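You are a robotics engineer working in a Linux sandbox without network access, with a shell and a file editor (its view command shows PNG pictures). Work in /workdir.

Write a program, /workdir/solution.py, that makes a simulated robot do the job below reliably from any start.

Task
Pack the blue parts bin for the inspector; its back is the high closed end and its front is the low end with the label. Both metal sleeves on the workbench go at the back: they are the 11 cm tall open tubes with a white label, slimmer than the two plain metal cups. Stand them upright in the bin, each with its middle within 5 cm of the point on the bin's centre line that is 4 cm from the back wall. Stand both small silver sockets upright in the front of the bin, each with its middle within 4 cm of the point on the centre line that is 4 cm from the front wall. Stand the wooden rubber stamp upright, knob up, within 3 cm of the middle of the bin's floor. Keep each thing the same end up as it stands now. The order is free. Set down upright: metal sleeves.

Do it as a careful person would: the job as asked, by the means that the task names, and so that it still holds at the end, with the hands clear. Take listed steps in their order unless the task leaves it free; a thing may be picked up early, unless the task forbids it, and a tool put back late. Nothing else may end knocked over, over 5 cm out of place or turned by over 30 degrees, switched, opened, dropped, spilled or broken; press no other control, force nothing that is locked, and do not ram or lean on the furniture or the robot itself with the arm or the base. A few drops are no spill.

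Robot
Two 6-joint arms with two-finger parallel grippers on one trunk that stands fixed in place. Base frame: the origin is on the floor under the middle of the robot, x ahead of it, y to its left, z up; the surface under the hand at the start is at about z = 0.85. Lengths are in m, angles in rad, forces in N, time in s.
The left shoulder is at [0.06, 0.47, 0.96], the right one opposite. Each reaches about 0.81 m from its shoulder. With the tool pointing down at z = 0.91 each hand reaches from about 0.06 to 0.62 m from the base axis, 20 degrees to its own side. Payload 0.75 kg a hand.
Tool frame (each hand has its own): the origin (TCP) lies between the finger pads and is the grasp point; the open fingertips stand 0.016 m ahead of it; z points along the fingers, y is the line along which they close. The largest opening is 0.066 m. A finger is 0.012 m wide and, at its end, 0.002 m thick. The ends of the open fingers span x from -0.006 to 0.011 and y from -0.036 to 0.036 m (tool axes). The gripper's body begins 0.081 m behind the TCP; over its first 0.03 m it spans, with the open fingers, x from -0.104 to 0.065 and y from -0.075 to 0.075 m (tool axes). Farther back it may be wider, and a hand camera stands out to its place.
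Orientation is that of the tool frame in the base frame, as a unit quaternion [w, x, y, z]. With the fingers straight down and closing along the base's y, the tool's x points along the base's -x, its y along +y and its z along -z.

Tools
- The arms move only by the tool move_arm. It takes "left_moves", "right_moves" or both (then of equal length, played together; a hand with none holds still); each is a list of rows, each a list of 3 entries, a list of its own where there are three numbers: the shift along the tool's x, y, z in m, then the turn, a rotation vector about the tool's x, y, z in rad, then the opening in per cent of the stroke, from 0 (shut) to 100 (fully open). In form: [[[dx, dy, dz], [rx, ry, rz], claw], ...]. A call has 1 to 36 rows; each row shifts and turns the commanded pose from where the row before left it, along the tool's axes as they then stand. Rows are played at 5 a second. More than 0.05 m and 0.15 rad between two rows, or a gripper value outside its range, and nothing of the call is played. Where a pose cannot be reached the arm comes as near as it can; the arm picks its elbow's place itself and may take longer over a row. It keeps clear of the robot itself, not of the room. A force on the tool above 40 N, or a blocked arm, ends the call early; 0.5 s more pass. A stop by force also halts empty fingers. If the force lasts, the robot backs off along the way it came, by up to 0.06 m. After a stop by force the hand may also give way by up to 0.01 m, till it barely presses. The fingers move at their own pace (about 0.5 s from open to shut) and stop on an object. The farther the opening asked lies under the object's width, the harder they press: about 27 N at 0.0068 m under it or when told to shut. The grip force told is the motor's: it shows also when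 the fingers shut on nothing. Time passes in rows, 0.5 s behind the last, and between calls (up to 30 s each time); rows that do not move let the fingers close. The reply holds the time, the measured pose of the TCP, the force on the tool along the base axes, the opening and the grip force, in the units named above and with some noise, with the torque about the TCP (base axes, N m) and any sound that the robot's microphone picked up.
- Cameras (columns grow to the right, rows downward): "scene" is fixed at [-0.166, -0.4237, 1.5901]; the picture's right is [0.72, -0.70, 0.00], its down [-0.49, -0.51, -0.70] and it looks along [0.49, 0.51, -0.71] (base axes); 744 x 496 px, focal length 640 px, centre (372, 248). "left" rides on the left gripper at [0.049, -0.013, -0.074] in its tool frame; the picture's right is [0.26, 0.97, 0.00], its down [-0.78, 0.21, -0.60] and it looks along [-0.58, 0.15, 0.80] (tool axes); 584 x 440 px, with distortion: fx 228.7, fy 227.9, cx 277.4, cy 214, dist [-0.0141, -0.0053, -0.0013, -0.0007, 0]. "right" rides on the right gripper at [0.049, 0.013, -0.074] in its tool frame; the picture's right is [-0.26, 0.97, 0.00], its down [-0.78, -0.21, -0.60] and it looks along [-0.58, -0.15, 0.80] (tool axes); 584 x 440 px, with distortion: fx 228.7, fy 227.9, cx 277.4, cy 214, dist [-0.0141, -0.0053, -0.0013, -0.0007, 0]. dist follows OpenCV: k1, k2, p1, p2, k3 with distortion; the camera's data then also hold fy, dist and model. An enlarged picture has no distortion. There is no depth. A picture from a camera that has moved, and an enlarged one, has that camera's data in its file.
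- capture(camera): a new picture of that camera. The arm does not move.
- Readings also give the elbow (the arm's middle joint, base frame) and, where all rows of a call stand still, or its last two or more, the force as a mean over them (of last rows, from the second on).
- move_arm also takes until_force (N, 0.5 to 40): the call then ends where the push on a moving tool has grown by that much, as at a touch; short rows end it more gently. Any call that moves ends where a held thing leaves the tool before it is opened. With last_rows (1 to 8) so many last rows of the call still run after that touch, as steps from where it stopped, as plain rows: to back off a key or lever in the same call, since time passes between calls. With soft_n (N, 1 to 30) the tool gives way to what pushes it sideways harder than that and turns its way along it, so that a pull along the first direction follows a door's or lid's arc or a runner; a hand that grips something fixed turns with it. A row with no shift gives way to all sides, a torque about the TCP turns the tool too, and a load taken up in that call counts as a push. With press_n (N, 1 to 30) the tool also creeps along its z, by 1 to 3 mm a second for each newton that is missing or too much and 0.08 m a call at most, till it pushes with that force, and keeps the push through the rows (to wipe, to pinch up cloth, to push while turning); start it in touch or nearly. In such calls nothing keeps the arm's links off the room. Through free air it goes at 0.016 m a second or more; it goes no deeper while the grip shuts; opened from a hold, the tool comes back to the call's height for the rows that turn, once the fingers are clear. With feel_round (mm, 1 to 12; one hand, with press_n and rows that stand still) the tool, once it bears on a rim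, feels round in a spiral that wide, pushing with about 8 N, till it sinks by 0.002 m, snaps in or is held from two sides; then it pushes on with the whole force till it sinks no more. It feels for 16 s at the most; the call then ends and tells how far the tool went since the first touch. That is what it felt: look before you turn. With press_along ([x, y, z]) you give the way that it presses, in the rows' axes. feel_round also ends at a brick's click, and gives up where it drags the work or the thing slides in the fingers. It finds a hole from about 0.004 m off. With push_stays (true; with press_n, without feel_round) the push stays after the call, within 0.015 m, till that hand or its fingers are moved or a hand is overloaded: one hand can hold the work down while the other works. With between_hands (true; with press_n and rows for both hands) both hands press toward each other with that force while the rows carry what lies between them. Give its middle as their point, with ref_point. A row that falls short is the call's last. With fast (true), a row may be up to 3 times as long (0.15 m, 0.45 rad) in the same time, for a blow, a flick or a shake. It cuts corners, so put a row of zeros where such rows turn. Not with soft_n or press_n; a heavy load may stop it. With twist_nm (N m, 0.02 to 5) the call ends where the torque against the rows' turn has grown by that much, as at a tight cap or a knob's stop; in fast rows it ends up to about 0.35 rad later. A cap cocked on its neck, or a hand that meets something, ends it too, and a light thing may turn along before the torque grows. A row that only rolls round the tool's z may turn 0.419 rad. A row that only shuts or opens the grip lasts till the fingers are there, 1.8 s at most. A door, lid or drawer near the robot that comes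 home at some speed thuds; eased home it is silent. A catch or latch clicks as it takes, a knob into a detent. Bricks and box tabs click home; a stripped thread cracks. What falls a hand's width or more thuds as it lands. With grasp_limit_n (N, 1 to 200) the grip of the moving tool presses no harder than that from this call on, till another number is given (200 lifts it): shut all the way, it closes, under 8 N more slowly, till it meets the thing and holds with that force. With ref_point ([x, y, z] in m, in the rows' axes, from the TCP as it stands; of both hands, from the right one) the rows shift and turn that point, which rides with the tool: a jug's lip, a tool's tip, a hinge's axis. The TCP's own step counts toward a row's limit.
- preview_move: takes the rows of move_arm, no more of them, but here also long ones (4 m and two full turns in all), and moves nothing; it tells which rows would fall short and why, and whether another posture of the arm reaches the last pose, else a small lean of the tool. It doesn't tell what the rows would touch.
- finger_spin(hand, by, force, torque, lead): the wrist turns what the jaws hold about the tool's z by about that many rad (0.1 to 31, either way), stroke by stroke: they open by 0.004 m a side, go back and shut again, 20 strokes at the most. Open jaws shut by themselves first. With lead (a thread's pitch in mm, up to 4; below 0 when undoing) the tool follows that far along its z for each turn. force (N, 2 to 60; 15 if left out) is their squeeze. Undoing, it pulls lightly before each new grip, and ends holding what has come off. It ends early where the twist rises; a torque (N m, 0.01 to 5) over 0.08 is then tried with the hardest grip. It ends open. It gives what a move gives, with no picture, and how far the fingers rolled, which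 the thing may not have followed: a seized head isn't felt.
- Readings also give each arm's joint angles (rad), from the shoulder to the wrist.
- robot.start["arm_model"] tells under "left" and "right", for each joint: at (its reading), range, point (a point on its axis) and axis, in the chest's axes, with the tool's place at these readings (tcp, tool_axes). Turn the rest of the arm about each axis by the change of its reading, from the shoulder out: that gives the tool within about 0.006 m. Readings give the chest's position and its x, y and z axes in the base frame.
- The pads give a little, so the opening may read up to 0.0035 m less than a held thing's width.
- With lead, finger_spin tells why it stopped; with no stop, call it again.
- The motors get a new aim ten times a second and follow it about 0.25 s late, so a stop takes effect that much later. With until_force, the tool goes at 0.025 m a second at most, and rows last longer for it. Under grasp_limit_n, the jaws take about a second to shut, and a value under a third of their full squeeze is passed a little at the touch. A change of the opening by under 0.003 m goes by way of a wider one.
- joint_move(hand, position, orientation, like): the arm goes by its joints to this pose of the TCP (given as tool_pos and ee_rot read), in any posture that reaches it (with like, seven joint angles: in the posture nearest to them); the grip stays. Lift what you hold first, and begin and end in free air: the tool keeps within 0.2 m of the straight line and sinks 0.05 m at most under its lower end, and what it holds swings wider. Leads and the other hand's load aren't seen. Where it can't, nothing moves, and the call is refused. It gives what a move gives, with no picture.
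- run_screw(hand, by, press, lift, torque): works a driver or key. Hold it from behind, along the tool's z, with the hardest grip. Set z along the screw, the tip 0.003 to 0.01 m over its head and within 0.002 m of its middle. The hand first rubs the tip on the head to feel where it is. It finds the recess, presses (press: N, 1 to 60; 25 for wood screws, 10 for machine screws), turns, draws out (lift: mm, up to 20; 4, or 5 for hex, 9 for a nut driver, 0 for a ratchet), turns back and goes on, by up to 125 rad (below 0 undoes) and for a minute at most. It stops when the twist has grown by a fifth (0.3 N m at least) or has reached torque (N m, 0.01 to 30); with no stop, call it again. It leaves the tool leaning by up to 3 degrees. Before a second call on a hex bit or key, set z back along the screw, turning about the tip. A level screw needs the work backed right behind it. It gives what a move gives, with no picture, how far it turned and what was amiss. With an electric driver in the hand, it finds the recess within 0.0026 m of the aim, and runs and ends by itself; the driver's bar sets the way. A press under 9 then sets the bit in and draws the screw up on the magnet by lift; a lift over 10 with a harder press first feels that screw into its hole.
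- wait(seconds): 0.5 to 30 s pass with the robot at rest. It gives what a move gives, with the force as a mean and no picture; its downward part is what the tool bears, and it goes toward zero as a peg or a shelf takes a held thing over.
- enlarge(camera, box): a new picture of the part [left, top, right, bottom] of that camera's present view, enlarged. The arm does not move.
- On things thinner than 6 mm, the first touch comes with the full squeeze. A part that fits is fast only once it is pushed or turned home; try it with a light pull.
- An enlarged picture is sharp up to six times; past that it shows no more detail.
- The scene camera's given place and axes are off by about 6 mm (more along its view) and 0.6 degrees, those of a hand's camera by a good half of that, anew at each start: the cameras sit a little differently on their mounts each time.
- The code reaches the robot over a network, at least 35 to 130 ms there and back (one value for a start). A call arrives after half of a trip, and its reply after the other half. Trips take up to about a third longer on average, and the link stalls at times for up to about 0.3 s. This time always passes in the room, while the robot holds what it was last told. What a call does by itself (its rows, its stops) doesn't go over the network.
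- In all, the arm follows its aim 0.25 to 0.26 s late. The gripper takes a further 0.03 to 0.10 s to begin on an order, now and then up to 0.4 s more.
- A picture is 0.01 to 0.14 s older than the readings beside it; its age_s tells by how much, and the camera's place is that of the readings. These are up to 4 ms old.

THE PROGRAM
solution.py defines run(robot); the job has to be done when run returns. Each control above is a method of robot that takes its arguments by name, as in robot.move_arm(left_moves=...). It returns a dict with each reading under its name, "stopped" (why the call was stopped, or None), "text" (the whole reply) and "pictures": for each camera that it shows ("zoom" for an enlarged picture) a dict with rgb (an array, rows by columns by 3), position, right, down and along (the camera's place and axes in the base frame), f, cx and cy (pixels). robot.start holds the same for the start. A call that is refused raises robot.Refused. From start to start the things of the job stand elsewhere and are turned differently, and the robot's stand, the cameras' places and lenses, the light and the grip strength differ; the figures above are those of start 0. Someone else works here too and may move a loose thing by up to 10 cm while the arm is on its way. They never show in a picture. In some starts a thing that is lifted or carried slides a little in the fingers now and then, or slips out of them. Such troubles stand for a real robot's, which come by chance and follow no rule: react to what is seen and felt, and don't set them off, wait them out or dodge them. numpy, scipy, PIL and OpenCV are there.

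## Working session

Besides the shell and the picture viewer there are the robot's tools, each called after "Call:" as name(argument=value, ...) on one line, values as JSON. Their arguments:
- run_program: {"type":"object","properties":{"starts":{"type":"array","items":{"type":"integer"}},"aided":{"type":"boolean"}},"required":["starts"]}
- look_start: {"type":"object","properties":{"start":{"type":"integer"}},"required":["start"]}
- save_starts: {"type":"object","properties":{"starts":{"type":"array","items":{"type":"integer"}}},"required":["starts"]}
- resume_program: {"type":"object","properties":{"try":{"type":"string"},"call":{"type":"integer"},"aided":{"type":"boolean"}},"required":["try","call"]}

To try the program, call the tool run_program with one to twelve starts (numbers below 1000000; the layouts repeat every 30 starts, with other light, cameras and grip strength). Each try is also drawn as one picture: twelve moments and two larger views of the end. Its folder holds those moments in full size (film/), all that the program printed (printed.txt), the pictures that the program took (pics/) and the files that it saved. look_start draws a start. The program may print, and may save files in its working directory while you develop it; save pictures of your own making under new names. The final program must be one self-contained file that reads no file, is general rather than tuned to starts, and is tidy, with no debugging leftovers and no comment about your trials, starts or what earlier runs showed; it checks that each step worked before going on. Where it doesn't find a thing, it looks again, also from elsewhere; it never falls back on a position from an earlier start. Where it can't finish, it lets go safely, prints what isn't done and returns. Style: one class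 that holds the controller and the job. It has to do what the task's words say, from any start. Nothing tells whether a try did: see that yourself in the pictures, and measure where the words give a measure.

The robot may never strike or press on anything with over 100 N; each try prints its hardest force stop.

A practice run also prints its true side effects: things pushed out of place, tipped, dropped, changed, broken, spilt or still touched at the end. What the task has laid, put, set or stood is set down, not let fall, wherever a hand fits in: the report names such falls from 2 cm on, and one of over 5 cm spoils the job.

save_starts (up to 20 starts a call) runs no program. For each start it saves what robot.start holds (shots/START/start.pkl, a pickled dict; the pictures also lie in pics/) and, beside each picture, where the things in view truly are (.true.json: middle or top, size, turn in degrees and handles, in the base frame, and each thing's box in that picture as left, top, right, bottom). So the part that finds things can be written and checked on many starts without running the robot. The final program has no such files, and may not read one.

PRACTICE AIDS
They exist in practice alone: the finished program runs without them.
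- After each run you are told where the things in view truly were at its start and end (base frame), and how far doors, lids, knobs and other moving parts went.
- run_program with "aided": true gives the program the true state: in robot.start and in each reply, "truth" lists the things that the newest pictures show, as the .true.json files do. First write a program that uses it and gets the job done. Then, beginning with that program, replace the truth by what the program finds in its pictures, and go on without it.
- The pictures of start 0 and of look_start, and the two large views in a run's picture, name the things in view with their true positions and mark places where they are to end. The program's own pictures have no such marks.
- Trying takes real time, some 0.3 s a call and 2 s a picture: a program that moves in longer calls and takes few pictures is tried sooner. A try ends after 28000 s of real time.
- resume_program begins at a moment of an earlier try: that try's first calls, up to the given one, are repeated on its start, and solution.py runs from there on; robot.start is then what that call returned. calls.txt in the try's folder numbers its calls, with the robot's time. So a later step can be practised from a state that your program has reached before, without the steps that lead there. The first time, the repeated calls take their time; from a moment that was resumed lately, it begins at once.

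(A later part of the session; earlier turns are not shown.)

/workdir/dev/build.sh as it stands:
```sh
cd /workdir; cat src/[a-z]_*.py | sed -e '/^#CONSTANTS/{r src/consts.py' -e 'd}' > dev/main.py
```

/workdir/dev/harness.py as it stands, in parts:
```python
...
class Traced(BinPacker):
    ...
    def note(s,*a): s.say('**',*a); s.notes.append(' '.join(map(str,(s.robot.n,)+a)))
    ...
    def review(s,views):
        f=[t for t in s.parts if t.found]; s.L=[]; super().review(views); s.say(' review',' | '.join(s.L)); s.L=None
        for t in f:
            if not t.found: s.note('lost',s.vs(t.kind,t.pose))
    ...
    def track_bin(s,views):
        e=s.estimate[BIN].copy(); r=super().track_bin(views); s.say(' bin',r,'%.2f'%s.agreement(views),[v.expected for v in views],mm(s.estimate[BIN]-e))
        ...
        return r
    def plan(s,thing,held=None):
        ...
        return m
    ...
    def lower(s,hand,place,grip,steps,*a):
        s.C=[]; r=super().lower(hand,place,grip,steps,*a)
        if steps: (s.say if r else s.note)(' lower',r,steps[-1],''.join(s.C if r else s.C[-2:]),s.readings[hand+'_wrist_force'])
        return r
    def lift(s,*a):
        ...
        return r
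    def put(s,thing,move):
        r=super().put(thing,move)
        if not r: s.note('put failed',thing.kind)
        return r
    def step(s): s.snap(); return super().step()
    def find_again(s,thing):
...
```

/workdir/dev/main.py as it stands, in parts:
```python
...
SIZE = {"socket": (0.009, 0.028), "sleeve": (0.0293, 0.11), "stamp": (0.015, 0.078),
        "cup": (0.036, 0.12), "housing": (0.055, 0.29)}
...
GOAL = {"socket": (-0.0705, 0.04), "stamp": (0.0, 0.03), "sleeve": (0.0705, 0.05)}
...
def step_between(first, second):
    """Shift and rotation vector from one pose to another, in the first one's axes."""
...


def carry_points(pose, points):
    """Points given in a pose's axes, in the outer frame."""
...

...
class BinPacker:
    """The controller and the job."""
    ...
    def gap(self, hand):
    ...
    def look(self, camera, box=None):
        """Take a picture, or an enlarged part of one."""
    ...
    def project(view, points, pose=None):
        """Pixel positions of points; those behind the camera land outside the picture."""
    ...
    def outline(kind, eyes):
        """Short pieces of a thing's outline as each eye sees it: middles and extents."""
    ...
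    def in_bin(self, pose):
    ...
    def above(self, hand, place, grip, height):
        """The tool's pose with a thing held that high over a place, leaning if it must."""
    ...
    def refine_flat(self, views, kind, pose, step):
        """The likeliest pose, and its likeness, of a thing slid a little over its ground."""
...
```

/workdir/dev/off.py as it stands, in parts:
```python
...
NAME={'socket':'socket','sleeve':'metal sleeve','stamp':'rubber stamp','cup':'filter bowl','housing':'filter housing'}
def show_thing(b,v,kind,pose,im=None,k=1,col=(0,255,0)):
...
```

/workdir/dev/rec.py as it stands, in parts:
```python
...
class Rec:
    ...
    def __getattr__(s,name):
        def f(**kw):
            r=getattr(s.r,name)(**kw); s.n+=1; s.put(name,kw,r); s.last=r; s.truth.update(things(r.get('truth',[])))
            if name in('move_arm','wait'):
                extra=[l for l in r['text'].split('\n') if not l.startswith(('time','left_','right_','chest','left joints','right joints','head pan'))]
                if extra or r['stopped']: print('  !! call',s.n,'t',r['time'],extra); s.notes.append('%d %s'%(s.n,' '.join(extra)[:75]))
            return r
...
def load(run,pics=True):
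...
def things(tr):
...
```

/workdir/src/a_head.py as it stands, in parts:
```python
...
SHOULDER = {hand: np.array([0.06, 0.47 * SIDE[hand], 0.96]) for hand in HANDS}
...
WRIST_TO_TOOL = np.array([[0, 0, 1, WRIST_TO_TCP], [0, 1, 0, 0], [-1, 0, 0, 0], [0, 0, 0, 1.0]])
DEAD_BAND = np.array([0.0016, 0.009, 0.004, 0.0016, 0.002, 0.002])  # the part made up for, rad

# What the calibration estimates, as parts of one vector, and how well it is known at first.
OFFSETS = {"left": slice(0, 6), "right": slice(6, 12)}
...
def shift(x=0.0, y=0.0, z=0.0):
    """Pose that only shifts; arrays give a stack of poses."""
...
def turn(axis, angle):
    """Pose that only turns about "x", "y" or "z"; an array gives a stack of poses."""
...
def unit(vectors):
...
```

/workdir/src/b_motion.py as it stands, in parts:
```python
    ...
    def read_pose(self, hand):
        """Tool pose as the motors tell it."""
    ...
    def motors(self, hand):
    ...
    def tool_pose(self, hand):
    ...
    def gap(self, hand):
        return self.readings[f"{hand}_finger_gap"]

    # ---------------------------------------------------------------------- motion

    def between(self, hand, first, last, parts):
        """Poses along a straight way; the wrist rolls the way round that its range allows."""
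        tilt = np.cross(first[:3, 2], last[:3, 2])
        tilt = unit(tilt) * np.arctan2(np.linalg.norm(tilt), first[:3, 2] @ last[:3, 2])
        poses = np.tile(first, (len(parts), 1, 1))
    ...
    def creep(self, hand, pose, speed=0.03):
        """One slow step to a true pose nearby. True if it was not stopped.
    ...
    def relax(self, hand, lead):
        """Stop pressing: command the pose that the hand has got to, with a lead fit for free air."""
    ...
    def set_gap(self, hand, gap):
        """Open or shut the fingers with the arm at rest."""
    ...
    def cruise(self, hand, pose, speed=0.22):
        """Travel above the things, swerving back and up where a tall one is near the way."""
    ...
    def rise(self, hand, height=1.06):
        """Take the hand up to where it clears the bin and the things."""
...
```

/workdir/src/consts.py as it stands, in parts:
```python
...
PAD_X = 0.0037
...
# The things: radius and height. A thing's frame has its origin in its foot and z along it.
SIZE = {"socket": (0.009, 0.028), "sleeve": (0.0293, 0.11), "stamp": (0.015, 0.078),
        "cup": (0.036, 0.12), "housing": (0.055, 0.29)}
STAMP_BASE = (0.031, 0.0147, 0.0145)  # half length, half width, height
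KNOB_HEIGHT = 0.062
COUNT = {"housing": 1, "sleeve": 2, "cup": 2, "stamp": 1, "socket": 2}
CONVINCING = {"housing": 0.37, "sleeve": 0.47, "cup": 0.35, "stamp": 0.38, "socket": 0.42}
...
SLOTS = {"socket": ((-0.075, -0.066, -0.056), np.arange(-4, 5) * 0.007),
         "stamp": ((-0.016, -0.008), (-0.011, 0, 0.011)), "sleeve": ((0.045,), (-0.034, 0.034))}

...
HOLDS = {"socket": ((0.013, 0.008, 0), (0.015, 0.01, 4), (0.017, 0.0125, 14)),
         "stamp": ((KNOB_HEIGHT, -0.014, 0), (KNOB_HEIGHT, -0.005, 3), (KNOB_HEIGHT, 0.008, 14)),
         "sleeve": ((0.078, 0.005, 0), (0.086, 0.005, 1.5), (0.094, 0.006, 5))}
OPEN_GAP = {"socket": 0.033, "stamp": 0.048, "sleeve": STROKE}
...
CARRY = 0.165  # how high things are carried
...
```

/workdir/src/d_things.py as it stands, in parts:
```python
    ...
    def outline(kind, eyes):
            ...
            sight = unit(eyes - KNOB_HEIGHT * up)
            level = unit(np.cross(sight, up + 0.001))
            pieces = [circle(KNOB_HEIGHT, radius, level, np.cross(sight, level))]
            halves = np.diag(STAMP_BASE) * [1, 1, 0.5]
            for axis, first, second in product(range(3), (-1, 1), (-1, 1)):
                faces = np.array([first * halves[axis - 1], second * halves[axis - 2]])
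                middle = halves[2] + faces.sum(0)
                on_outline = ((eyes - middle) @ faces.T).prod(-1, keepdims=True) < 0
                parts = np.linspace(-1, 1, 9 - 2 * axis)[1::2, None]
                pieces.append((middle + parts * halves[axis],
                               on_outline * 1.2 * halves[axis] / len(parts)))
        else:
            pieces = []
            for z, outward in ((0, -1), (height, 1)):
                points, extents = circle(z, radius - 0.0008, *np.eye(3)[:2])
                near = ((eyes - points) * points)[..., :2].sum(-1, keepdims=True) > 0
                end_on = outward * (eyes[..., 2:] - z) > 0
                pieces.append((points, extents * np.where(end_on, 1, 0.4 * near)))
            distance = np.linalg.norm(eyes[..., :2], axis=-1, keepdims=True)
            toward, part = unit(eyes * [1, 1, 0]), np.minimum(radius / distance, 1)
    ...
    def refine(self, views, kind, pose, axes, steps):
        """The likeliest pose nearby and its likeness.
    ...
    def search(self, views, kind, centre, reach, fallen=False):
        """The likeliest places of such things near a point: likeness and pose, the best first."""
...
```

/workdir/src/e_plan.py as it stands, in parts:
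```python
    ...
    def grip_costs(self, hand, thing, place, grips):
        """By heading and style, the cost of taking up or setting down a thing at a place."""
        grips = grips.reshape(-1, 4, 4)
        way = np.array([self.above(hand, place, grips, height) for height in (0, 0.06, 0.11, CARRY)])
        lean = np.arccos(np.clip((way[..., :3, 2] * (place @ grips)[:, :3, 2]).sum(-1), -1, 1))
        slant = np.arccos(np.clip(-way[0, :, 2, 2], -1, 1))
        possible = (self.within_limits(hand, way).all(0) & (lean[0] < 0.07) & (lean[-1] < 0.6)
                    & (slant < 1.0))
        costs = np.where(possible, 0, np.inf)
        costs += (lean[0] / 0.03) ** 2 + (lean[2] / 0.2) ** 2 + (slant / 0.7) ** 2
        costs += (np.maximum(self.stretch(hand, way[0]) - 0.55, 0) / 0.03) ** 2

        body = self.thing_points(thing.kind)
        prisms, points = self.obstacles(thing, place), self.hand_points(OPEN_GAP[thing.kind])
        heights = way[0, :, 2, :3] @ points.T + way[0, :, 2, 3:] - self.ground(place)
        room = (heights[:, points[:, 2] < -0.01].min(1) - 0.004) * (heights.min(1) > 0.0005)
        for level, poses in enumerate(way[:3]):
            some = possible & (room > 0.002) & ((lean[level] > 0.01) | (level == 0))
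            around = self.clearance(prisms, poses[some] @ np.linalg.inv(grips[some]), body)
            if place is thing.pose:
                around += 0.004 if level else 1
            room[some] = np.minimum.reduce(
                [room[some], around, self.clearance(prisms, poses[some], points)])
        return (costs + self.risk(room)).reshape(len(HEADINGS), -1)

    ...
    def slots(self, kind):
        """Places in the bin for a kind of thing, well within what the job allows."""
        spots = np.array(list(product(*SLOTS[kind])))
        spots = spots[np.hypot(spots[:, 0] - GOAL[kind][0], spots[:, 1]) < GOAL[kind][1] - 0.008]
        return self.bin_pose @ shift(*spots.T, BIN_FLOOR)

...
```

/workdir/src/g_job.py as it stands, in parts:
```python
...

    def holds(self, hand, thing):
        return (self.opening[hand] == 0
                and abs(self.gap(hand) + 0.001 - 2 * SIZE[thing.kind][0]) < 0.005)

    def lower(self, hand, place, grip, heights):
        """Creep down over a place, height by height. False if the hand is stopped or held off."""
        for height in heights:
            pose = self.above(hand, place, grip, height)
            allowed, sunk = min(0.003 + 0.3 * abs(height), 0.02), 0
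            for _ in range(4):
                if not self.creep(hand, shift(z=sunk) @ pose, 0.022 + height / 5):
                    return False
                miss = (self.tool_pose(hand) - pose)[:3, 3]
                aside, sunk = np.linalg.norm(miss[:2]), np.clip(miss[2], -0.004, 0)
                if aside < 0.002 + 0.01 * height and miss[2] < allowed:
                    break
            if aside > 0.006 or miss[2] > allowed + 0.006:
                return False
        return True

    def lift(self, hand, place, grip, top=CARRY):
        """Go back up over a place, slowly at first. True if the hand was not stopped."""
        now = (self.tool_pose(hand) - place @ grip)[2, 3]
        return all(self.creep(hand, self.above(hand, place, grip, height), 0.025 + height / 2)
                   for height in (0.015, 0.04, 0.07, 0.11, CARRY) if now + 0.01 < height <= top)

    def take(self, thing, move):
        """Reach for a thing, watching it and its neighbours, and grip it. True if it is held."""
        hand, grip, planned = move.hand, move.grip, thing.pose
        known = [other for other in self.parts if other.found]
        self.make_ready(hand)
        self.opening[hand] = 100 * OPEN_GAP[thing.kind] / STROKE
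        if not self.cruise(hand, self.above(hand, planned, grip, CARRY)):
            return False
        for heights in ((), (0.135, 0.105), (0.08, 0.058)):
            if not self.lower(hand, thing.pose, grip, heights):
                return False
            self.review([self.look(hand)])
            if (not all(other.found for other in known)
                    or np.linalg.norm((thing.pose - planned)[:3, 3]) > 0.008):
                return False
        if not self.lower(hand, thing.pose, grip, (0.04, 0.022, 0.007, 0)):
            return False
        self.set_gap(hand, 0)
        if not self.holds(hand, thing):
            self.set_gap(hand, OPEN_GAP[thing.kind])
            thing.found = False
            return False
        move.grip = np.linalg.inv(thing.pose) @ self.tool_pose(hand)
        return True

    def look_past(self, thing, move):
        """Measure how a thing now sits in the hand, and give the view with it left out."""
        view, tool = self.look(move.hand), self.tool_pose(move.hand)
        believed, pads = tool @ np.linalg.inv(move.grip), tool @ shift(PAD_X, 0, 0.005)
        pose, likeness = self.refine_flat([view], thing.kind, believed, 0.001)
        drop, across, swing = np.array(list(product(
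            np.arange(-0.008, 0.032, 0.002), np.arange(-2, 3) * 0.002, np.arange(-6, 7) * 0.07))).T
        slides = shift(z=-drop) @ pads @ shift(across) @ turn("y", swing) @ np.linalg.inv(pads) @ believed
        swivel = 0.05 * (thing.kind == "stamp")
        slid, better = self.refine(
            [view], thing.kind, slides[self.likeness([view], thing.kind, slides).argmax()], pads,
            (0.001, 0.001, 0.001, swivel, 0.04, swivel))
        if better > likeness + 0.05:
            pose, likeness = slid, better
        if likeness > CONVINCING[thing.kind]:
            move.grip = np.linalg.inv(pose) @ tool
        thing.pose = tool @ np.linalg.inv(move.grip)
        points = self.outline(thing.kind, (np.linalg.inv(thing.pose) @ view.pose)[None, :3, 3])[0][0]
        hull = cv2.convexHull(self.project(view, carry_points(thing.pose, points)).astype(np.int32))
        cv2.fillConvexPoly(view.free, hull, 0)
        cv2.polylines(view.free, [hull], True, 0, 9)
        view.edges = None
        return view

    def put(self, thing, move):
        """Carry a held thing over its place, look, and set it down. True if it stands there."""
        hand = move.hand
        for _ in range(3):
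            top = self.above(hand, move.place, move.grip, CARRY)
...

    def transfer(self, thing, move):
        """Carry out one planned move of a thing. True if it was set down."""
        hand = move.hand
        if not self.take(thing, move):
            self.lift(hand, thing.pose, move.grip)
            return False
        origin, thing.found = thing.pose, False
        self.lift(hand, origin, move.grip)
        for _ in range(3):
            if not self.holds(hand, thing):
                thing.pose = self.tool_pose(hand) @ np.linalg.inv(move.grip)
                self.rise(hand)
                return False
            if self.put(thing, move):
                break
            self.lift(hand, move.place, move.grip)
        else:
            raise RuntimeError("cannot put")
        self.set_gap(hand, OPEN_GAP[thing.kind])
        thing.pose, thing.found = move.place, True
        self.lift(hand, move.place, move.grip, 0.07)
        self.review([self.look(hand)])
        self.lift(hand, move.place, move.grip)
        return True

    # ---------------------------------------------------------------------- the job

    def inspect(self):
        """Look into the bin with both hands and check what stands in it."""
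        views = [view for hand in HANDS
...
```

```bash
cd /workdir && grep -v "stops so far" runs/013_start4/log.txt | cut -c1-220 | sed -n '/^\[261/,/^\[306/p' | tail -22; python dev/slide.py 013; python - <<'E'
import sys; sys.path.insert(0,'/workdir/dev')
from off import *
import main
main.SIZE['stamp']=(.016,.078); main.KNOB_HEIGHT=.0605
X={s.name:s for s in pickle.load(open('/tmp/inhand.pkl','rb'))}
ims=[]
for n in ('013_start4:283','013_start4:186','013_start5:208','012_start0:144','012_start3:230','012_start1:184'):
    s=X[n]; ims.append(show_thing(s.b,s.view,'stamp',s.tool@np.linalg.inv(s.grip)))
cv2.imwrite('/workdir/dev/a.jpg',np.vstack([np.hstack(ims[:3]),np.hstack(ims[3:])]))
E
```

```text
[261 t389] accept True stamp(298,90,889) err(1,0,0) T0 3 0.71 0.16 0.09 0.00 0.00
[261 t389] ** find_again True stamp(298,90,889) err(1,0,0) T0
[261 t389] PLAN stamp right cost 4.7 pitch 12 to bin(-8,0) up 1
[264 t401]  review 0.85 sleeve(396,63,905) err(2,-1,0) T0 | 0.73 stamp(298,90,889) err(1,0,0) T0
[266 t404]  lower True 0.105 (1,0,-1)(0,2,0) [-12.0, -27.0, -8.9]
[267 t404]  review 0.80 sleeve(394,63,905) err(-0,-0,0) T0 | 0.78 stamp(297,90,889) err(-0,-0,0) T0
[269 t407]  lower True 0.058 (1,1,1)(1,-1,-1) [-5.0, -13.3, -0.3]
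[270 t407]  review 0.76 stamp(297,90,889) err(-1,-0,0) T0
[275 t412]  lower True 0 (0,-1,0)(0,2,1)(0,2,0)(0,-1,0)(1,-1,1) [-1.5, -1.3, 3.9]
[276 t414]  gap 0 -> 24.1 [-1.5, -1.3, 3.9] foot 0 tilt 0
[281 t421]  lift True (0,-2,-14)(0,-1,-7)(-1,1,0)(0,-1,0)(-1,0,0)
[283 t427]  in hand (2,1,-4) 6 deg stamp(369,-100,1040) tilt4 err(1,1,-4) T3
[283 t427]  bin True 0.90 [47] (-0,-1,-3)
[283 t427]  review 0.86 socket(320,-123,868) err(-0,1,0) T0 | 0.81 socket(322,-87,868) err(-0,2,0) T0
[283 t427] replan stamp right cost 0.6 pitch 9 to bin(-8,-0) up 1
[288 t434]  lower True 0.035 (-1,-1,2)(-1,0,11)(0,0,1)(1,0,1)(0,-1,2) [2.5, 3.9, 6.7]
[289 t434] **  in hand (-3,-0,11) 9 deg stamp(369,-107,941) tilt9 err(0,-1,7) T4
[299 t445]  lower True -0.002 (-1,0,-2)(0,0,2)(2,0,5)(2,0,4)(2,0,4)(2,0,4)(2,0,8)(2,0,8)(2,0,8)(1,0,8) [-11.4, -22.1, 30.5]
[301 t448]  gap 48 -> 48.0 [-3.0, -3.5, 4.4] foot 4 tilt 0
[303 t451]  lift True (-1,-2,-11)(0,-1,-3)
[304 t451]  review 0.69 stamp(370,-99,893) err(0,1,0) T0 | 0.75 socket(320,-123,868) err(-1,-0,0) T0
[306 t454]  lift True (0,-1,2)(2,-1,-1)
013_start2 so57(F32) so95(F33) [100 d=[-4  2  1] tilt0 gap17 z165] [101 d=[ 0 -3  2] tilt0 gap17 z169] st134(F33) st158(F33) [164 d=[0 3 1] tilt13 gap23 z167]
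013_start3 so57(F24)
013_start4 so57(F33) [63 d=[10 -6  1] tilt1 gap15 z159] [69 d=[ 4 -1  1] tilt2 gap15 z161] [73 d=[-1  4  0] tilt1 gap15 z66] [79 d=[-2  4 -1] tilt1 gap15 z1] so101(F33) [106 d=[ 1 -3  1] tilt0 gap16 z165] [107 d=[ 0  5 -1] tilt0 gap16 z168] so140(F33) [145 d=[ 2 -3  1] tilt0 gap17 z164] [146 d=[-3  4 -1] tilt0 gap17 z169] st179(F33) [185 d=[-1 -4 -1] tilt0 gap24 z167] st221(F33) st248(F33) st276(F33) [282 d=[-13  12  -1] tilt3 gap24 z153] [296 d=[1 3 1] tilt0 gap24 z4]
013_start5 so57(F26) so95(F26) [104 d=[ 2 -3  1] tilt4 gap15 z133] st135(F26) st174(F26) st201(F26) [220 d=[-3 -2  1] tilt0 gap24 z4]
013_start6 so57(F30) so96(F30) st135(F30) [167 d=[-2 -3  3] tilt4 gap24 z155] [183 d=[-3  0  3] tilt0 gap24 z0] st206(F30) [212 d=[-1  3 -2] tilt1 gap24 z176]
013_start7 so58(F23) [64 d=[3 2 2] tilt9 gap16 z170] [70 d=[-2  2 -2] tilt4 gap16 z161] so102(F23) [108 d=[1 5 0] tilt12 gap16 z169] so142(F23) so200(F24) [216 d=[ 2 -3  0] tilt7 gap15 z12] st247(F23)
```

View /workdir/dev/a.jpg

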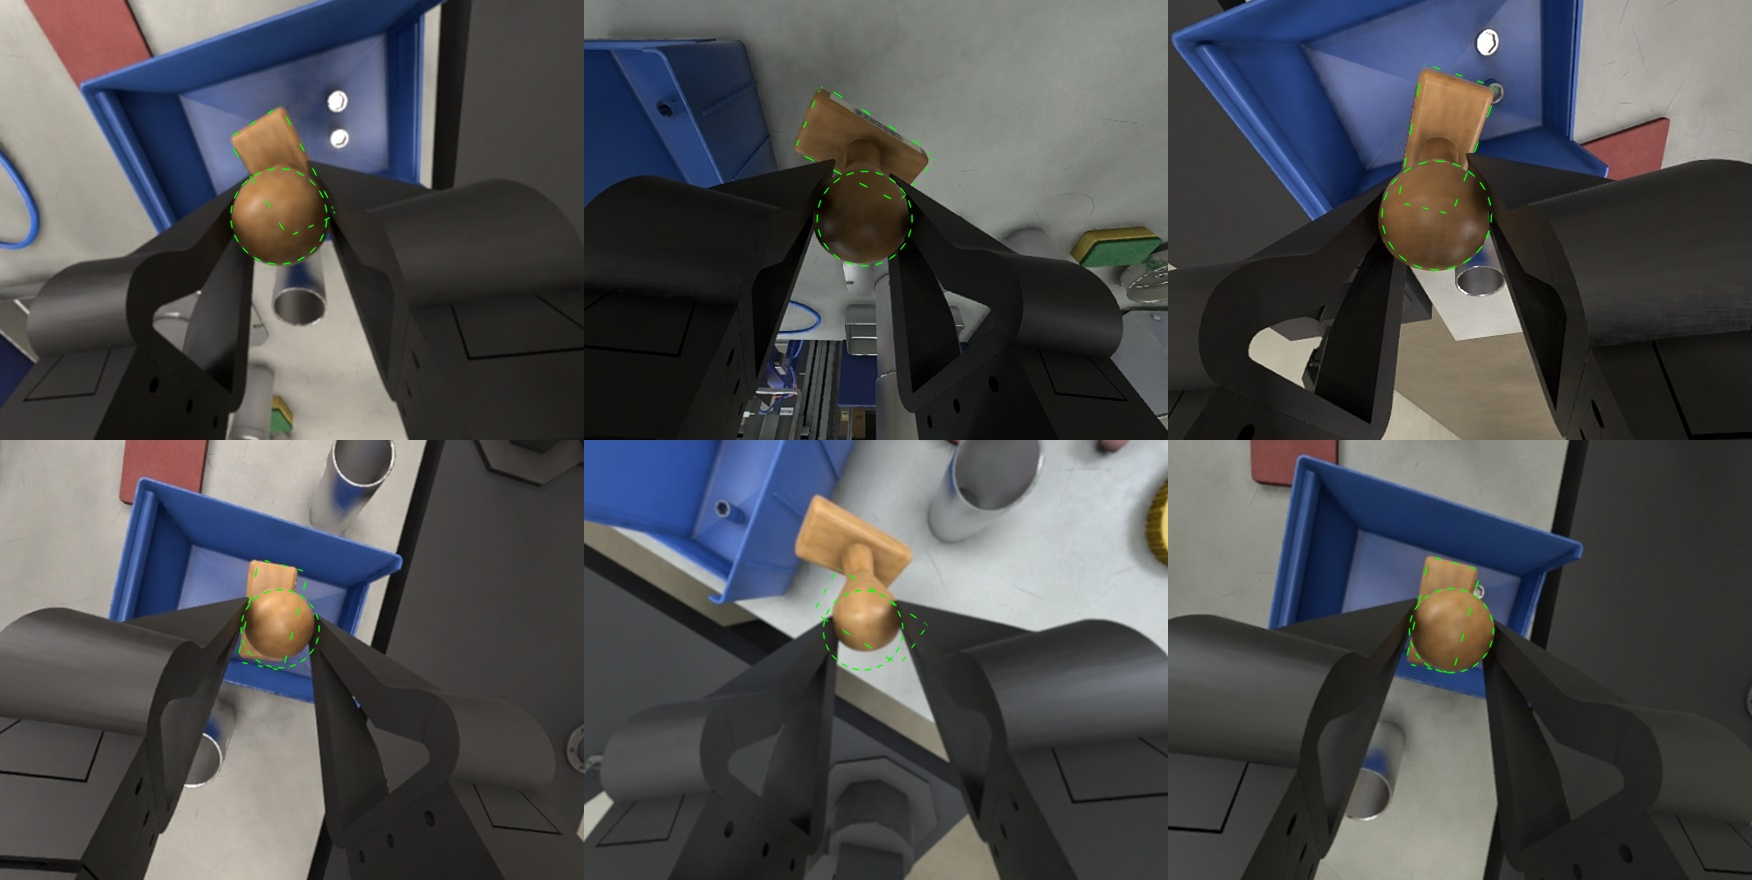

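```bash
cd /workdir && cat > dev/ed.py <<'E'
def sub(f,*pairs):
    f='/workdir/'+(f if '/' in f else 'src/'+f); s=open(f).read()
    for a,b in zip(pairs[::2],pairs[1::2]):
        assert s.count(a)==1,(f,s.count(a),a); s=s.replace(a,b)
    open(f,'w').write(s)
def meth(f,name,new):
    import re
    f='/workdir/src/'+f; s=open(f).read()
    m=re.search(r'(    @\w+\n)?    def %s\(.*?(?=\n    (@|def |# ---)|\Z)'%name,s,re.S); assert m,name
    open(f,'w').write(s[:m.start()]+new.lstrip('\n')+s[m.end()+(0 if new else 1):])
E
cd dev && python - <<'E'
from ed import *
sub('consts.py','"stamp": (0.015, 0.078)','"stamp": (0.0162, 0.078)','(0.031, 0.0147, 0.0145)','(0.0307, 0.0147, 0.015)','KNOB_HEIGHT = 0.062','KNOB_HEIGHT = 0.0605',
 '((KNOB_HEIGHT, -0.014, 0), (KNOB_HEIGHT, -0.005, 3), (KNOB_HEIGHT, 0.008, 14))','((KNOB_HEIGHT, -0.013, 0), (KNOB_HEIGHT, -0.004, 3), (KNOB_HEIGHT, 0.006, 14))',
 '((0.045,), (-0.034, 0.034))','((0.045, 0.05), (-0.034, 0.034))')
sub('a_head.py','# the part made up for, rad\n','# the part made up for, rad\nTOUCHING, PRESSING = 4.4, 6.8  # torques that hold a shoulder up, its friction included, N m\n')
sub('b_motion.py','''        return self.readings[f"{hand}_finger_gap"]
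''','''        return self.readings[f"{hand}_finger_gap"]

    def support(self, hand):
        """The torque about the shoulder with which the hand is pushed up."""
        lever = self.read_pose(hand)[:3, 3] - SHOULDER[hand]
        force, torque = self.readings[f"{hand}_wrist_force"], self.readings[f"{hand}_ft_torque"]
        return (np.cross(lever, force) + torque) @ turn("z", self.motors(hand)[0])[:3, 1] * -1
''')
sub('d_things.py','''                parts = np.linspace(-1, 1, 9 - 2 * axis)[1::2, None]
                pieces.append((middle + parts * halves[axis],
                               on_outline * 1.2 * halves[axis] / len(parts)))
''','''                points = middle + np.linspace(-1, 1, 9 - 2 * axis)[1::2, None] * halves[axis]
                past_knob = np.linalg.norm(np.cross(unit(eyes - points), KNOB_HEIGHT * up - points),
                                           axis=-1, keepdims=True) > radius
                pieces.append((points, (on_outline & past_knob) * 1.2 * halves[axis] / len(points)))
''')
sub('e_plan.py','GOAL[kind][1] - 0.008','GOAL[kind][1] - 0.007',
'''        room = (heights[:, points[:, 2] < -0.01].min(1) - 0.004) * (heights.min(1) > 0.0005)
''','''        room = heights[:, points[:, 2] < -0.01].min(1) - 0.004
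        costs += np.minimum(heights.min(1) / 0.0005 - 2, 0) ** 2
''')
E
cd .. && sh dev/build.sh && cat > dev/t24.py <<'E'
from off import *
X=pickle.load(open('/tmp/inhand.pkl','rb'))
for s in X:
    b=s.b; view=s.view; tool=s.tool; kind=s.kind
    believed, pads = tool @ np.linalg.inv(s.grip), tool @ shift(PAD_X, 0, 0.005)
    pose, likeness = b.refine_flat([view], kind, believed, 0.001)
    drop, across, swing = np.array(list(product(np.arange(-0.008, 0.032, 0.002), np.arange(-2, 3) * 0.002, np.arange(-12, 13) * 0.07))).T
    slides = shift(z=-drop) @ pads @ shift(across) @ turn("y", swing) @ np.linalg.inv(pads) @ believed
    swivel = 0.05 * (kind == "stamp")
    slid, better = b.refine([view], kind, slides[b.likeness([view], kind, slides).argmax()], pads,(0.001, 0.001, 0.001, swivel, 0.04, swivel))
    c=lambda p:np.round(((p-believed)@shift(z=SIZE[kind][1]/2))[:3,3]*1e3).astype(int)
    if better-likeness>.035 or abs(s.slide[2])>.003 or likeness<.5: print(s.name[1:3]+s.name[9:],kind[:2],np.round(s.slide*1e3).astype(int),'%.2f'%likeness,c(pose),'+%.2f'%(better-likeness),c(slid),'%.0f'%np.degrees(np.arccos(min(1,slid[:3,2]@believed[:3,2]))))
print(len(X))
E
python dev/t24.py
```

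```text
120:65 so [ 0  0 -1] 0.61 [1 1 0] +0.06 [-1  6  3] 22
120:106 so [ 1  2 -1] 0.80 [-1  2  0] +0.04 [-1  1  1] 3
120:144 st [  0  -3 -10] 0.74 [ 4 -1  0] +0.09 [  2  -3 -12] 3
120:150 st [ -3  -1 -10] 0.53 [-1  0  0] +0.33 [  0  -1 -13] 3
120:166 st [ -1  -4 -10] 0.53 [2 0 0] +0.19 [  0   3 -14] 15
120:172 st [ -2  -2 -10] 0.45 [3 1 0] +0.44 [  1  -2 -12] 6
120:208 sl [-1  1  1] 0.74 [-1  0  0] +0.06 [-2  0  0] 1
120:214 sl [-2  1  0] 0.82 [-1  1  0] +0.06 [-1  0 -1] 1
121:65 so [-1 -3  0] 0.60 [ 0 -1  0] +0.18 [1 1 6] 16
121:67 so [-5  4  1] 0.56 [0 0 0] +0.13 [ 2  2 -8] 0
121:73 so [-5  6  0] 0.62 [0 1 0] +0.06 [-3 -4 -8] 15
121:146 so [-1  8 -1] 0.78 [ 2 -1  0] +0.05 [ 4 10 -2] 37
121:184 st [ 0 -2  1] 0.78 [0 0 0] +0.07 [ 0 -1 -4] 2
121:190 st [ 1 -1  0] 0.81 [-1  0  0] +0.06 [ 0  0 -4] 2
121:227 sl [ 0 -3  0] 0.71 [ 1 -3  0] +0.04 [ 1 -3  1] 1
121:259 sl [ 1  4 -1] 0.87 [0 0 0] +0.04 [ -8 -18   4] 28
122:70 so [ 1  1 -1] 0.64 [-1 -1  0] +0.16 [0 0 2] 6
122:104 so [  0  -2 -15] 0.33 [0 1 0] +0.42 [  0   8 -15] 26
122:188 st [ 1 -1  0] 0.80 [ 1 -1  0] +0.04 [ 2 -1 -2] 1
122:257 sl [-1 -1  0] 0.80 [ 0 -1  0] +0.06 [0 0 2] 1
122:260 sl [ 3 -1 -1] 0.76 [0 0 0] +0.07 [ 1 29 14] 44
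122:270 sl [-1 -1 -1] 0.80 [-1 -2  0] +0.07 [  0 -11  -1] 13
123:65 so [0 1 0] 0.78 [0 0 0] +0.04 [-1  1  1] 1
123:71 so [0 1 0] 0.56 [0 1 0] +0.12 [ 1 -2 -5] 4
123:228 st [  2  -3 -13] 0.66 [ 2 -1  0] +0.22 [  0  -1 -14] 2
123:230 st [13 12 -8] 0.30 [2 0 0] +0.50 [ 14  13 -11] 43
123:232 st [15 11 -8] 0.15 [0 1 0] +0.62 [ 14  11 -11] 44
123:238 st [15 12 -8] 0.17 [1 1 0] +0.62 [ 15  12 -11] 43
132:64 so [0 1 1] 0.65 [-1 -2  0] +0.09 [-1 -4 -3] 6
132:70 so [1 1 0] 0.70 [ 0 -1  0] +0.11 [1 2 4] 1
132:102 so [ 0 -2 -1] 0.74 [-1  2  0] +0.04 [-1  3 -2] 5
133:64 so [1 3 0] 0.62 [-1  0  0] +0.28 [-3  2  5] 50
133:67 so [1 4 0] 0.67 [-2  1  0] +0.22 [-3  4  1] 51
133:69 so [1 4 0] 0.66 [-2  1  0] +0.22 [-2  4  0] 51
134:147 so [2 2 0] 0.77 [0 0 0] +0.04 [ 0 -1 -1] 6
134:153 so [1 2 0] 0.81 [ 0 -1  0] +0.07 [0 3 5] 3
134:186 st [-2 -4  0] 0.75 [-1 -1  0] +0.11 [ 1 -2 -2] 1
134:192 st [-1 -4 -1] 0.78 [-1 -1  0] +0.05 [ 0 -1 -1] 0
135:64 so [ 0 -1  1] 0.74 [1 0 0] +0.10 [ 0  2 -3] 6
135:102 so [-2  0  0] 0.72 [ 0 -1  0] +0.09 [0 0 1] 2
135:108 so [-2  0  0] 0.80 [ 0 -1  0] +0.06 [ 0 -1  0] 3
135:148 st [0 0 0] 0.77 [0 0 0] +0.04 [-1  0  0] 2
135:208 st [1 0 0] 0.83 [-1  0  0] +0.04 [-1  0  0] 2
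136:109 so [0 2 0] 0.78 [-1  1  0] +0.06 [ 0 -1  2] 1
136:174 st [-1 -3  0] 0.78 [-2  1  0] +0.09 [-2 -1  1] 5
137:69 so [ 0 -2  0] 0.69 [ 3 -2  0] +0.05 [ 4 -2  0] 37
137:109 so [4 3 0] 0.67 [-3  1  0] +0.05 [-5 -1 -5] 6
137:149 so [ 0 -1 -1] 0.69 [-2 -1  0] +0.06 [-3  0 -6] 3
137:213 so [ 2 -1  0] 0.66 [-2 -2  0] +0.09 [ 1  0 -3] 7
99
```

```bash
cd /workdir && cat > dev/slide.py <<'E'
from off import *
# how the held thing sits in the tool from call to call (aided runs): drop and tilt against what the tool's move predicts
for run in sorted(g for a in sys.argv[1:] for g in glob.glob('runs/%s*'%a)):
    L=load(run,False); b=BinPacker(SimpleNamespace(start=L[0][2])); held=None; out=[]
    S=glob.glob(run+'/state_*.pkl')
    if S: b.estimate=pickle.load(open(S[0],'rb'))['estimate']
    for i,(n,kw,r) in enumerate(L):
        if n!='move_arm': continue
        h='left' if 'left_moves' in kw else 'right'; b.readings=r; t=b.tool_pose(h); T=things(r.get('truth',[]))
        if kw[h+'_moves'][-1][2]>0: held=None; continue
        C=[(k,c) for k in GOAL for c in T.get(NAME[k],[]) if held is None or k==held[0]]
        if held and held[4] and b.gap(h)<.006: out.append('[%d OUT z%.0f]'%(i,held[5])); held[4]=False
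        if not C or b.gap(h)<.006: continue
        k,c=min(C,key=lambda kc:np.linalg.norm(kc[1]['centre']-t[:3,3])); rel=(c['centre']-t[:3,3])@t[:3,:3]
        if np.linalg.norm(rel)>.07: continue
        if held is None: held=[k,rel,t[2,:3].copy(),c['tilt'],True,0]; out.append('%s%d'%(k[:2],i)+('(F%.0f)'%r[h+'_finger_force'] if not out else ''))
        d=t[:3,:3]@(rel-held[1]); pred=np.degrees(np.arccos(min(1,t[2,:3]@held[2]))); held[5]=1e3*(c['foot_top_z'][0]-.85)
        if abs(d[2])>.0035 or abs(c['tilt']-pred-held[3])>4: out.append('[%d d=%s tilt%s/%.0f gap%.0f z%.0f]'%(i,np.round(d*1e3).astype(int),c['tilt'],pred,1e3*b.gap(h),held[5])); held[1]=rel; held[3]=c['tilt']-pred
    print(run[5:],' '.join(out))
E
python dev/slide.py 008 009 010 011 012 013 | cut -c1-600
```

```text
008_start33 so9(F33) so30 sl54 sl76 st145 st166
008_start34 so11(F33) so33 sl55 sl77 [80 OUT z0] st105 st128
008_start48 so10(F30) so32 sl55 sl77 st149 st174
008_start51 so9(F27) so28 sl49 sl72 sl115 [116 OUT z0] st141 st164
009_start34 
009_start36 sl13(F33) sl34 sl54 sl76 sl94 sl114 sl132 sl152
009_start37 sl11(F33) sl31 sl51 sl71 sl92 [95 d=[ 0  1 -5] tilt2/1 gap58 z41] sl117 sl142 sl167 [170 d=[-1  0 -6] tilt1/1 gap58 z27]
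009_start47 
009_start51 sl10(F27) sl30 [31 OUT z0]
009_start59 sl12(F34) [13 d=[-1  3 -5] tilt1/2 gap58 z140] sl36 sl56 [57 d=[ 0 -1 -6] tilt1/1 gap58 z151] sl80 sl104 [105 d=[-2  3 -4] tilt1/2 gap58 z139] sl126 sl146 [149 d=[ 1  2 -4] tilt2/1 gap58 z39] sl168 [169 OUT z0]
010_start0 so70(F27) so149 st206 sl348 [351 OUT z25] sl433 [468 d=[ 0 -2 13] tilt5/1 gap59 z28] [477 d=[0 0 1] tilt10/11 gap58 z150] [484 d=[1 0 0] tilt1/6 gap58 z72]
010_start1 so62(F33) so114 st168 sl315 sl368 [407 d=[-7  6  4] tilt2/1 gap60 z31] [409 d=[-2 -3  9] tilt15/0 gap59 z17] [410 d=[ 1 -1  4] tilt15/0 gap59 z17] [411 d=[-1 -2  4] tilt15/1 gap58 z17]
010_start2 so87(F33) [91 d=[ 1  0 -6] tilt8/12 gap18 z136] [92 d=[0 1 0] tilt5/1 gap18 z153] [94 d=[ 2 -1  0] tilt1/4 gap18 z152] [97 d=[ 0 -1  0] tilt4/0 gap18 z149] [107 d=[0 1 0] tilt0/1 gap16 z4] so127 st163 sl203 [208 d=[ 2  0 -7] tilt14/13 gap58 z153] [217 d=[ 1  0 -7] tilt12/13 gap58 z121] [239 d=[ 0  1 -7] tilt7/7 gap58 z110] [241 d=[  7 -35   2] tilt28/10 gap58 z129] [255 d=[0 2 7] tilt29/8 gap58 z-2] [257 d=[ 2 -5  4] tilt34/11 gap58 z135] sl338
010_start3 so59(F24) so170 [172 OUT z12] so190 st335 [343 d=[ 1 -2 -3] tilt6/2 gap30 z149] [358 d=[ 0  0 -1] tilt4/4 gap30 z151] sl474 sl547
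011_start0 
011_start2 
011_start3 
012_start0 so58(F27) so99 st137 [139 d=[  0  -1 -10] tilt2/1 gap30 z25] [161 d=[-2 -1  1] tilt0/4 gap30 z4] [163 d=[ 0  0 -1] tilt8/4 gap30 z88] sl201 sl238
012_start1 so58(F33) [79 d=[-6  6  4] tilt0/1 gap19 z0] so101 so139 st177 sl214 sl252
012_start2 so57(F33) [74 d=[1 0 0] tilt1/6 gap17 z4] so97 [101 d=[  1   0 -13] tilt1/0 gap16 z97] [105 OUT z154] st175 sl212 sl250
012_start3 so58(F24) so98 so135 [137 d=[  0  -1 -14] tilt3/0 gap16 z24] [139 OUT z55] st220 [222 d=[  1   0 -14] tilt1/2 gap29 z17] [229 d=[13 14  6] tilt45/2 gap27 z132] [241 d=[2 2 3] tilt64/8 gap27 z-2] [242 OUT z-2] sl316 sl353
013_start2 so57(F32) so95 st134 st158
013_start3 so57(F24)
013_start4 so57(F33) so101 so140 st179 st221 st248 st276 [295 d=[-13   1   1] tilt0/5 gap24 z4]
013_start5 so57(F26) so95 st135 st174 st201 [218 d=[-1 -1  0] tilt3/7 gap24 z4]
013_start6 so57(F30) so96 st135 [177 d=[-1 -3 -1] tilt1/6 gap24 z0] [184 d=[-1  0  4] tilt0/6 gap24 z0] st206
013_start7 so58(F23) so102 so142 so200 st247
```

```bash
cd /workdir/dev && python - <<'E'
from ed import *
sub('b_motion.py','''        return (np.cross(lever, force) + torque) @ turn("z", self.motors(hand)[0])[:3, 1] * -1
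''','''        return (np.cross(lever, force) + torque) @ -turn("z", self.motors(hand)[0])[:3, 1]
''')
meth('g_job.py','holds','''
    def holds(self, hand, thing):
        return self.opening[hand] == 0 and self.gap(hand) > 0.6 * SIZE[thing.kind][0]
''')
meth('g_job.py','lower','''
    def lower(self, hand, place, grip, heights):
        """Creep down over a place, height by height, or till the ground is felt.

        False if the hand is stopped or held off on the way.
        """
        for height in heights:
            pose = self.above(hand, place, grip, height)
            allowed, sunk = min(0.003 + 0.3 * abs(height), 0.02), 0
            for _ in range(4):
                if not self.creep(hand, shift(z=sunk) @ pose, 0.022 + height / 5):
                    return False
                miss = (self.tool_pose(hand) - pose)[:3, 3]
                down = height + miss[2] < 0.006
                if self.support(hand) > (TOUCHING if down else PRESSING):
                    return down
                aside, sunk = np.linalg.norm(miss[:2]), np.clip(miss[2], -0.004, 0)
                if aside < 0.002 + 0.01 * height and miss[2] < allowed:
                    break
            if aside > 0.006 or miss[2] > allowed + 0.006:
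                return False
        return True
''')
sub('g_job.py','''        if not self.holds(hand, thing):
            self.set_gap''','''        if not self.holds(hand, thing) or self.gap(hand) > 2 * SIZE[thing.kind][0] + 0.004:
            self.set_gap''')
meth('g_job.py','look_past','''
    def look_past(self, thing, move):
        """Measure how a thing now sits in the hand, and give the view with it left out.

        A slide, and still more a swing about the pads, has to show clearly to be believed.
        """
        view, tool = self.look(move.hand), self.tool_pose(move.hand)
        believed, pads = tool @ np.linalg.inv(move.grip), tool @ shift(PAD_X, 0, 0.005)
        pose, likeness = self.refine_flat([view], thing.kind, believed, 0.0005)
        drop, across, swing = np.array(list(product(
            np.arange(-0.008, 0.032, 0.0015), np.arange(-2, 3) * 0.0015, np.arange(-9, 10) * 0.1))).T
        slides = shift(z=-drop) @ pads @ shift(across) @ turn("y", swing) @ np.linalg.inv(pads) @ pose
        unlikely = 0.12 + (0.2 if thing.kind == "stamp" else 0.5) * abs(swing)
        best = (self.likeness([view], thing.kind, slides) - unlikely).argmax()
        steps = (0.0005, 0.0005, 0.001, 0, 0.04 * (swing[best] != 0), 0.05 * (thing.kind == "stamp"))
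        slid, better = self.refine([view], thing.kind, slides[best], pads, steps)
        if better > likeness + unlikely[best]:
            pose, likeness = slid, better
        if likeness > CONVINCING[thing.kind]:
            move.grip = np.linalg.inv(pose) @ tool
        thing.pose = tool @ np.linalg.inv(move.grip)
        points = self.outline(thing.kind, (np.linalg.inv(thing.pose) @ view.pose)[None, :3, 3])[0][0]
        hull = cv2.convexHull(self.project(view, carry_points(thing.pose, points)).astype(np.int32))
        cv2.fillConvexPoly(view.free, hull, 0)
        cv2.polylines(view.free, [hull], True, 0, 9)
        view.edges = None
        return view
''')
meth('g_job.py','put','''
    def bring(self, thing, move):
        """Carry a held thing over its place, look, and choose the place anew. True if it is there."""
        hand = move.hand
        for looks_left in (2, 1, 0):
            top = self.above(hand, move.place, move.grip, CARRY)
            if not self.cruise(hand, top, speed=0.15) or not self.holds(hand, thing):
                return False
            if not looks_left:
                break
            view = self.look_past(thing, move)
            if self.in_bin(move.place):
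                self.track_bin([view])
            self.review([view])
            update = self.plan(thing, move)
            if update.cost == np.inf:
                return False
            move.place = update.place
            change = step_between(top, self.above(hand, move.place, move.grip, CARRY))
            if np.linalg.norm(change[:3]) < 0.025 and np.linalg.norm(change[3:]) < 0.2:
                break
        return True

    def set_down(self, thing, move, slack):
        """Lower a held thing till it is borne. True if that is within `slack` of its place."""
        hand = move.hand
        if self.lower(hand, move.place, move.grip, (0.148, 0.13, 0.1, 0.065, 0.035)):
            self.look_past(thing, move)
            lead = self.lead[hand]
            landed = self.lower(hand, move.place, move.grip, (0.02, *np.arange(8, -13, -5) / 1000))
            self.relax(hand, lead)
            if landed:
                return self.holds(hand, thing)
        if not self.holds(hand, thing):
            return False
        self.look_past(thing, move)
        return np.linalg.norm((thing.pose - move.place)[:3, 3]) < slack
''')
meth('g_job.py','transfer','''
    def transfer(self, thing, move):
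        """Carry out one planned move of a thing; failing that, put it back."""
        hand = move.hand
        if not self.take(thing, move):
            self.lift(hand, thing.pose, move.grip)
            return
        origin, thing.found = thing.pose, False
        first_grip = move.grip
        self.lift(hand, origin, move.grip)
        for slack in (0.007, 0.012, 0.02, np.inf):
            if not self.holds(hand, thing):
                thing.pose = self.tool_pose(hand) @ np.linalg.inv(move.grip)
                self.rise(hand)
                return
            if slack == np.inf:
                move.place, move.grip = origin, first_grip
                self.cruise(hand, self.above(hand, origin, first_grip, CARRY), speed=0.15)
                self.lower(hand, origin, first_grip, (0.13, 0.1, *np.arange(70, -11, -5) / 1000))
            elif self.bring(thing, move):
                if self.set_down(thing, move, slack):
                    break
                self.lift(hand, move.place, move.grip)
        self.set_gap(hand, OPEN_GAP[thing.kind])
        thing.pose, thing.found = move.place, True
        self.lift(hand, move.place, move.grip, 0.07)
        self.review([self.look(hand)])
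        self.lift(hand, move.place, move.grip)
''')
sub('dev/harness.py','''    def put(s,thing,move):
        r=super().put(thing,move)
        if not r: s.note('put failed',thing.kind)
        return r
''','''    def bring(s,thing,move):
        r=super().bring(thing,move)
        if not r: s.note('bring failed',thing.kind)
        return r
    def set_down(s,thing,*a):
        r=super().set_down(thing,*a)
        if not r: s.note('set_down failed',thing.kind)
        return r
''',"s.readings[hand+'_wrist_force'])\n        return r","s.readings[hand+'_wrist_force'],'%.1f'%s.support(hand))\n        return r")
sub('dev/rec.py',"'head pan'))","'head pan','stops so far'))")
E
cd .. && sh dev/build.sh && time python dev/p1.py | cut -c1-200
```

```text
 0 |so L 11 p5 |so R 3 p-9 |st L 9 p22* |sl R 10 p-35* |sl R 5 p0*  t4
 1 |so L 3 p-14 |so R 1 p-4 |st L 3 p22 |sl L 7 p-35* |sl R 5 p12*  t3
 2 |so R 3 p-9 |so R 1 p-4 |st L 5 p22 |sl L 8 p35* |sl R 5 p-27*  t3
 3 |so L 14 p12(300,60) R 2 p-9 |so R 1 p-4 |st R 10 p22 |sl R 9 p-20* |sl R 5 p0*  t5
 4 |so R 14 p-20(330,-300) R 1 p-4 |so R 1 p-9 |st L 13 p-4(270,30) R 2 p0 |sl R 6 p22* |sl R 5 p12*  t8
 5 |so R 1 p-9 |so R 2 p-4 |st L 12 p0(300,60) R 3 p-9 |sl R 7 p-27 |sl R 5 p12*  t5
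 6 |so R 2 p-14 |so R 1 p-9 |st R 5 p22 |sl R 4 p22 |sl R 5 p-27*  t2
 7 |so L 24 p22(330,210) L 14 p-9(20,-20) R 1 p-4 |so R 3 p-14 |st L 5 p12 |sl L 6 p0* |sl R 5 p-27*  t7
 8 |so L 2 p-14 |so R 1 p-4 |st L 3 p12 |sl L 6 p-27 |sl R 5 p-27*  t3
 9 |so R 9 p-9* |so R 1 p-4 |st L 12 p22* |sl L 7 p35* |sl R 5 p12*  t4
10 |so R 2 p-14 |so R 1 p-4 |st L 10 p22* |sl L 7 p-35* |sl R 5 p12*  t5
11 |so R 2 p-14 |so R 1 p-4 |st L 14 p-9(300,30) R 5 p-4 |sl L 14 p0(300,90) R 4 p22 |sl R 6 p0*  t6
12 |so R 23 p-55(270,60) R 3 p-9 |so R 2 p-4 |st R 9 p22 |sl R 5 p22* |sl R 5 p12*  t5
13 |so L 15 p-20(300,90) R 4 p-14 |so R 1 p-4 |st L 7 p22 |sl L 7 p35* |sl R 5 p12*  t5
14 |so R 5 p-14 |so R 1 p-4 |st L 15 p-9(270,60) R 5 p0 |sl L 14 p0(270,90) R 4 p22 |sl R 6 p0*  t7
15 |so R 3 p-9 |so R 7 p0 |st L 13 p-14(360,0) R 3 p0 |sl L 13 p0(330,60) R 4 p22 |sl R 5 p12*  t8
16 |so L 1 p-4 |so R 2 p-9 |st L 2 p12 |sl L 5 p-27 |sl R 5 p-27*  t4
17 |so R 18 p-45(360,-300) R 3 p-9 |so R 2 p0 |st L 26 p0(360,180) R 22 p55(360,-330) R 2 p0 |sl L 10 p-20** |sl R 7 p-27*  t8
18 |so L 36 p12(300,120) R 25 p-55(330,-240) R 1 p-4 |so R 1 p-9 |st L 9 p22* |sl L 7 p35* |sl R 5 p-27*  t8
19 |so R 1 p-4 |so R 1 p-9 |st L 12 p0(300,60) R 3 p-9 |sl R 7 p-35* |sl R 5 p12*  t5
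20 |so R 5 p-14 |so R 1 p-4 |st L 13 p-9(300,30) R 3 p5 |sl R 8 p-27 |sl R 5 p12*  t5
21 |so R 2 p-14 |so R 1 p-9 |st L 11 p-4(300,0) R 2 p0 |sl R 5 p22* |sl R 5 p12*  t5
22 |so R 2 p-14 |so R 3 p-14 |st L 13 p-9(300,30) R 3 p0 |sl R 9 p-27* |sl R 5 p12*  t4
23 |so L 6 p-9 |so R 1 p-9 |st L 3 p12 |sl L 6 p-27 |sl R 5 p12*  t3
24 |so R 14 p22(360,-270) R 2 p-4 |so R 1 p-9 |st L 15 p22(270,30) R 3 p0 |sl R 5 p22* |sl R 5 p12*  t7
25 |so R 2 p0 |so R 2 p-4 |st R 7 p12 |sl R 6 p-27 |sl R 5 p12*  t2
26 |so R 2 p-14 |so R 2 p-14 |st L 11 p0(330,0) R 1 p-4 |sl R 4 p22 |sl R 5 p12*  t4
27 |so R 15 p22(420,-330) R 2 p-14 |so R 1 p-14 |st L 18 p-9(300,60) R 10 p22* |sl L 9 p-20** |sl R 6 p0*  t7
28 |so R 6 p-9 |so R 1 p-9 |st L 13 p-4(300,30) R 4 p0 |sl R 7 p-35* |sl R 5 p12*  t4
29 |so L 4 p-14 |so R 1 p-9 |st L 1 p5 |sl L 3 p22 |sl R 5 p-27*  t3
real	1m16.374s
user	2m16.390s
sys	0m12.606s
```

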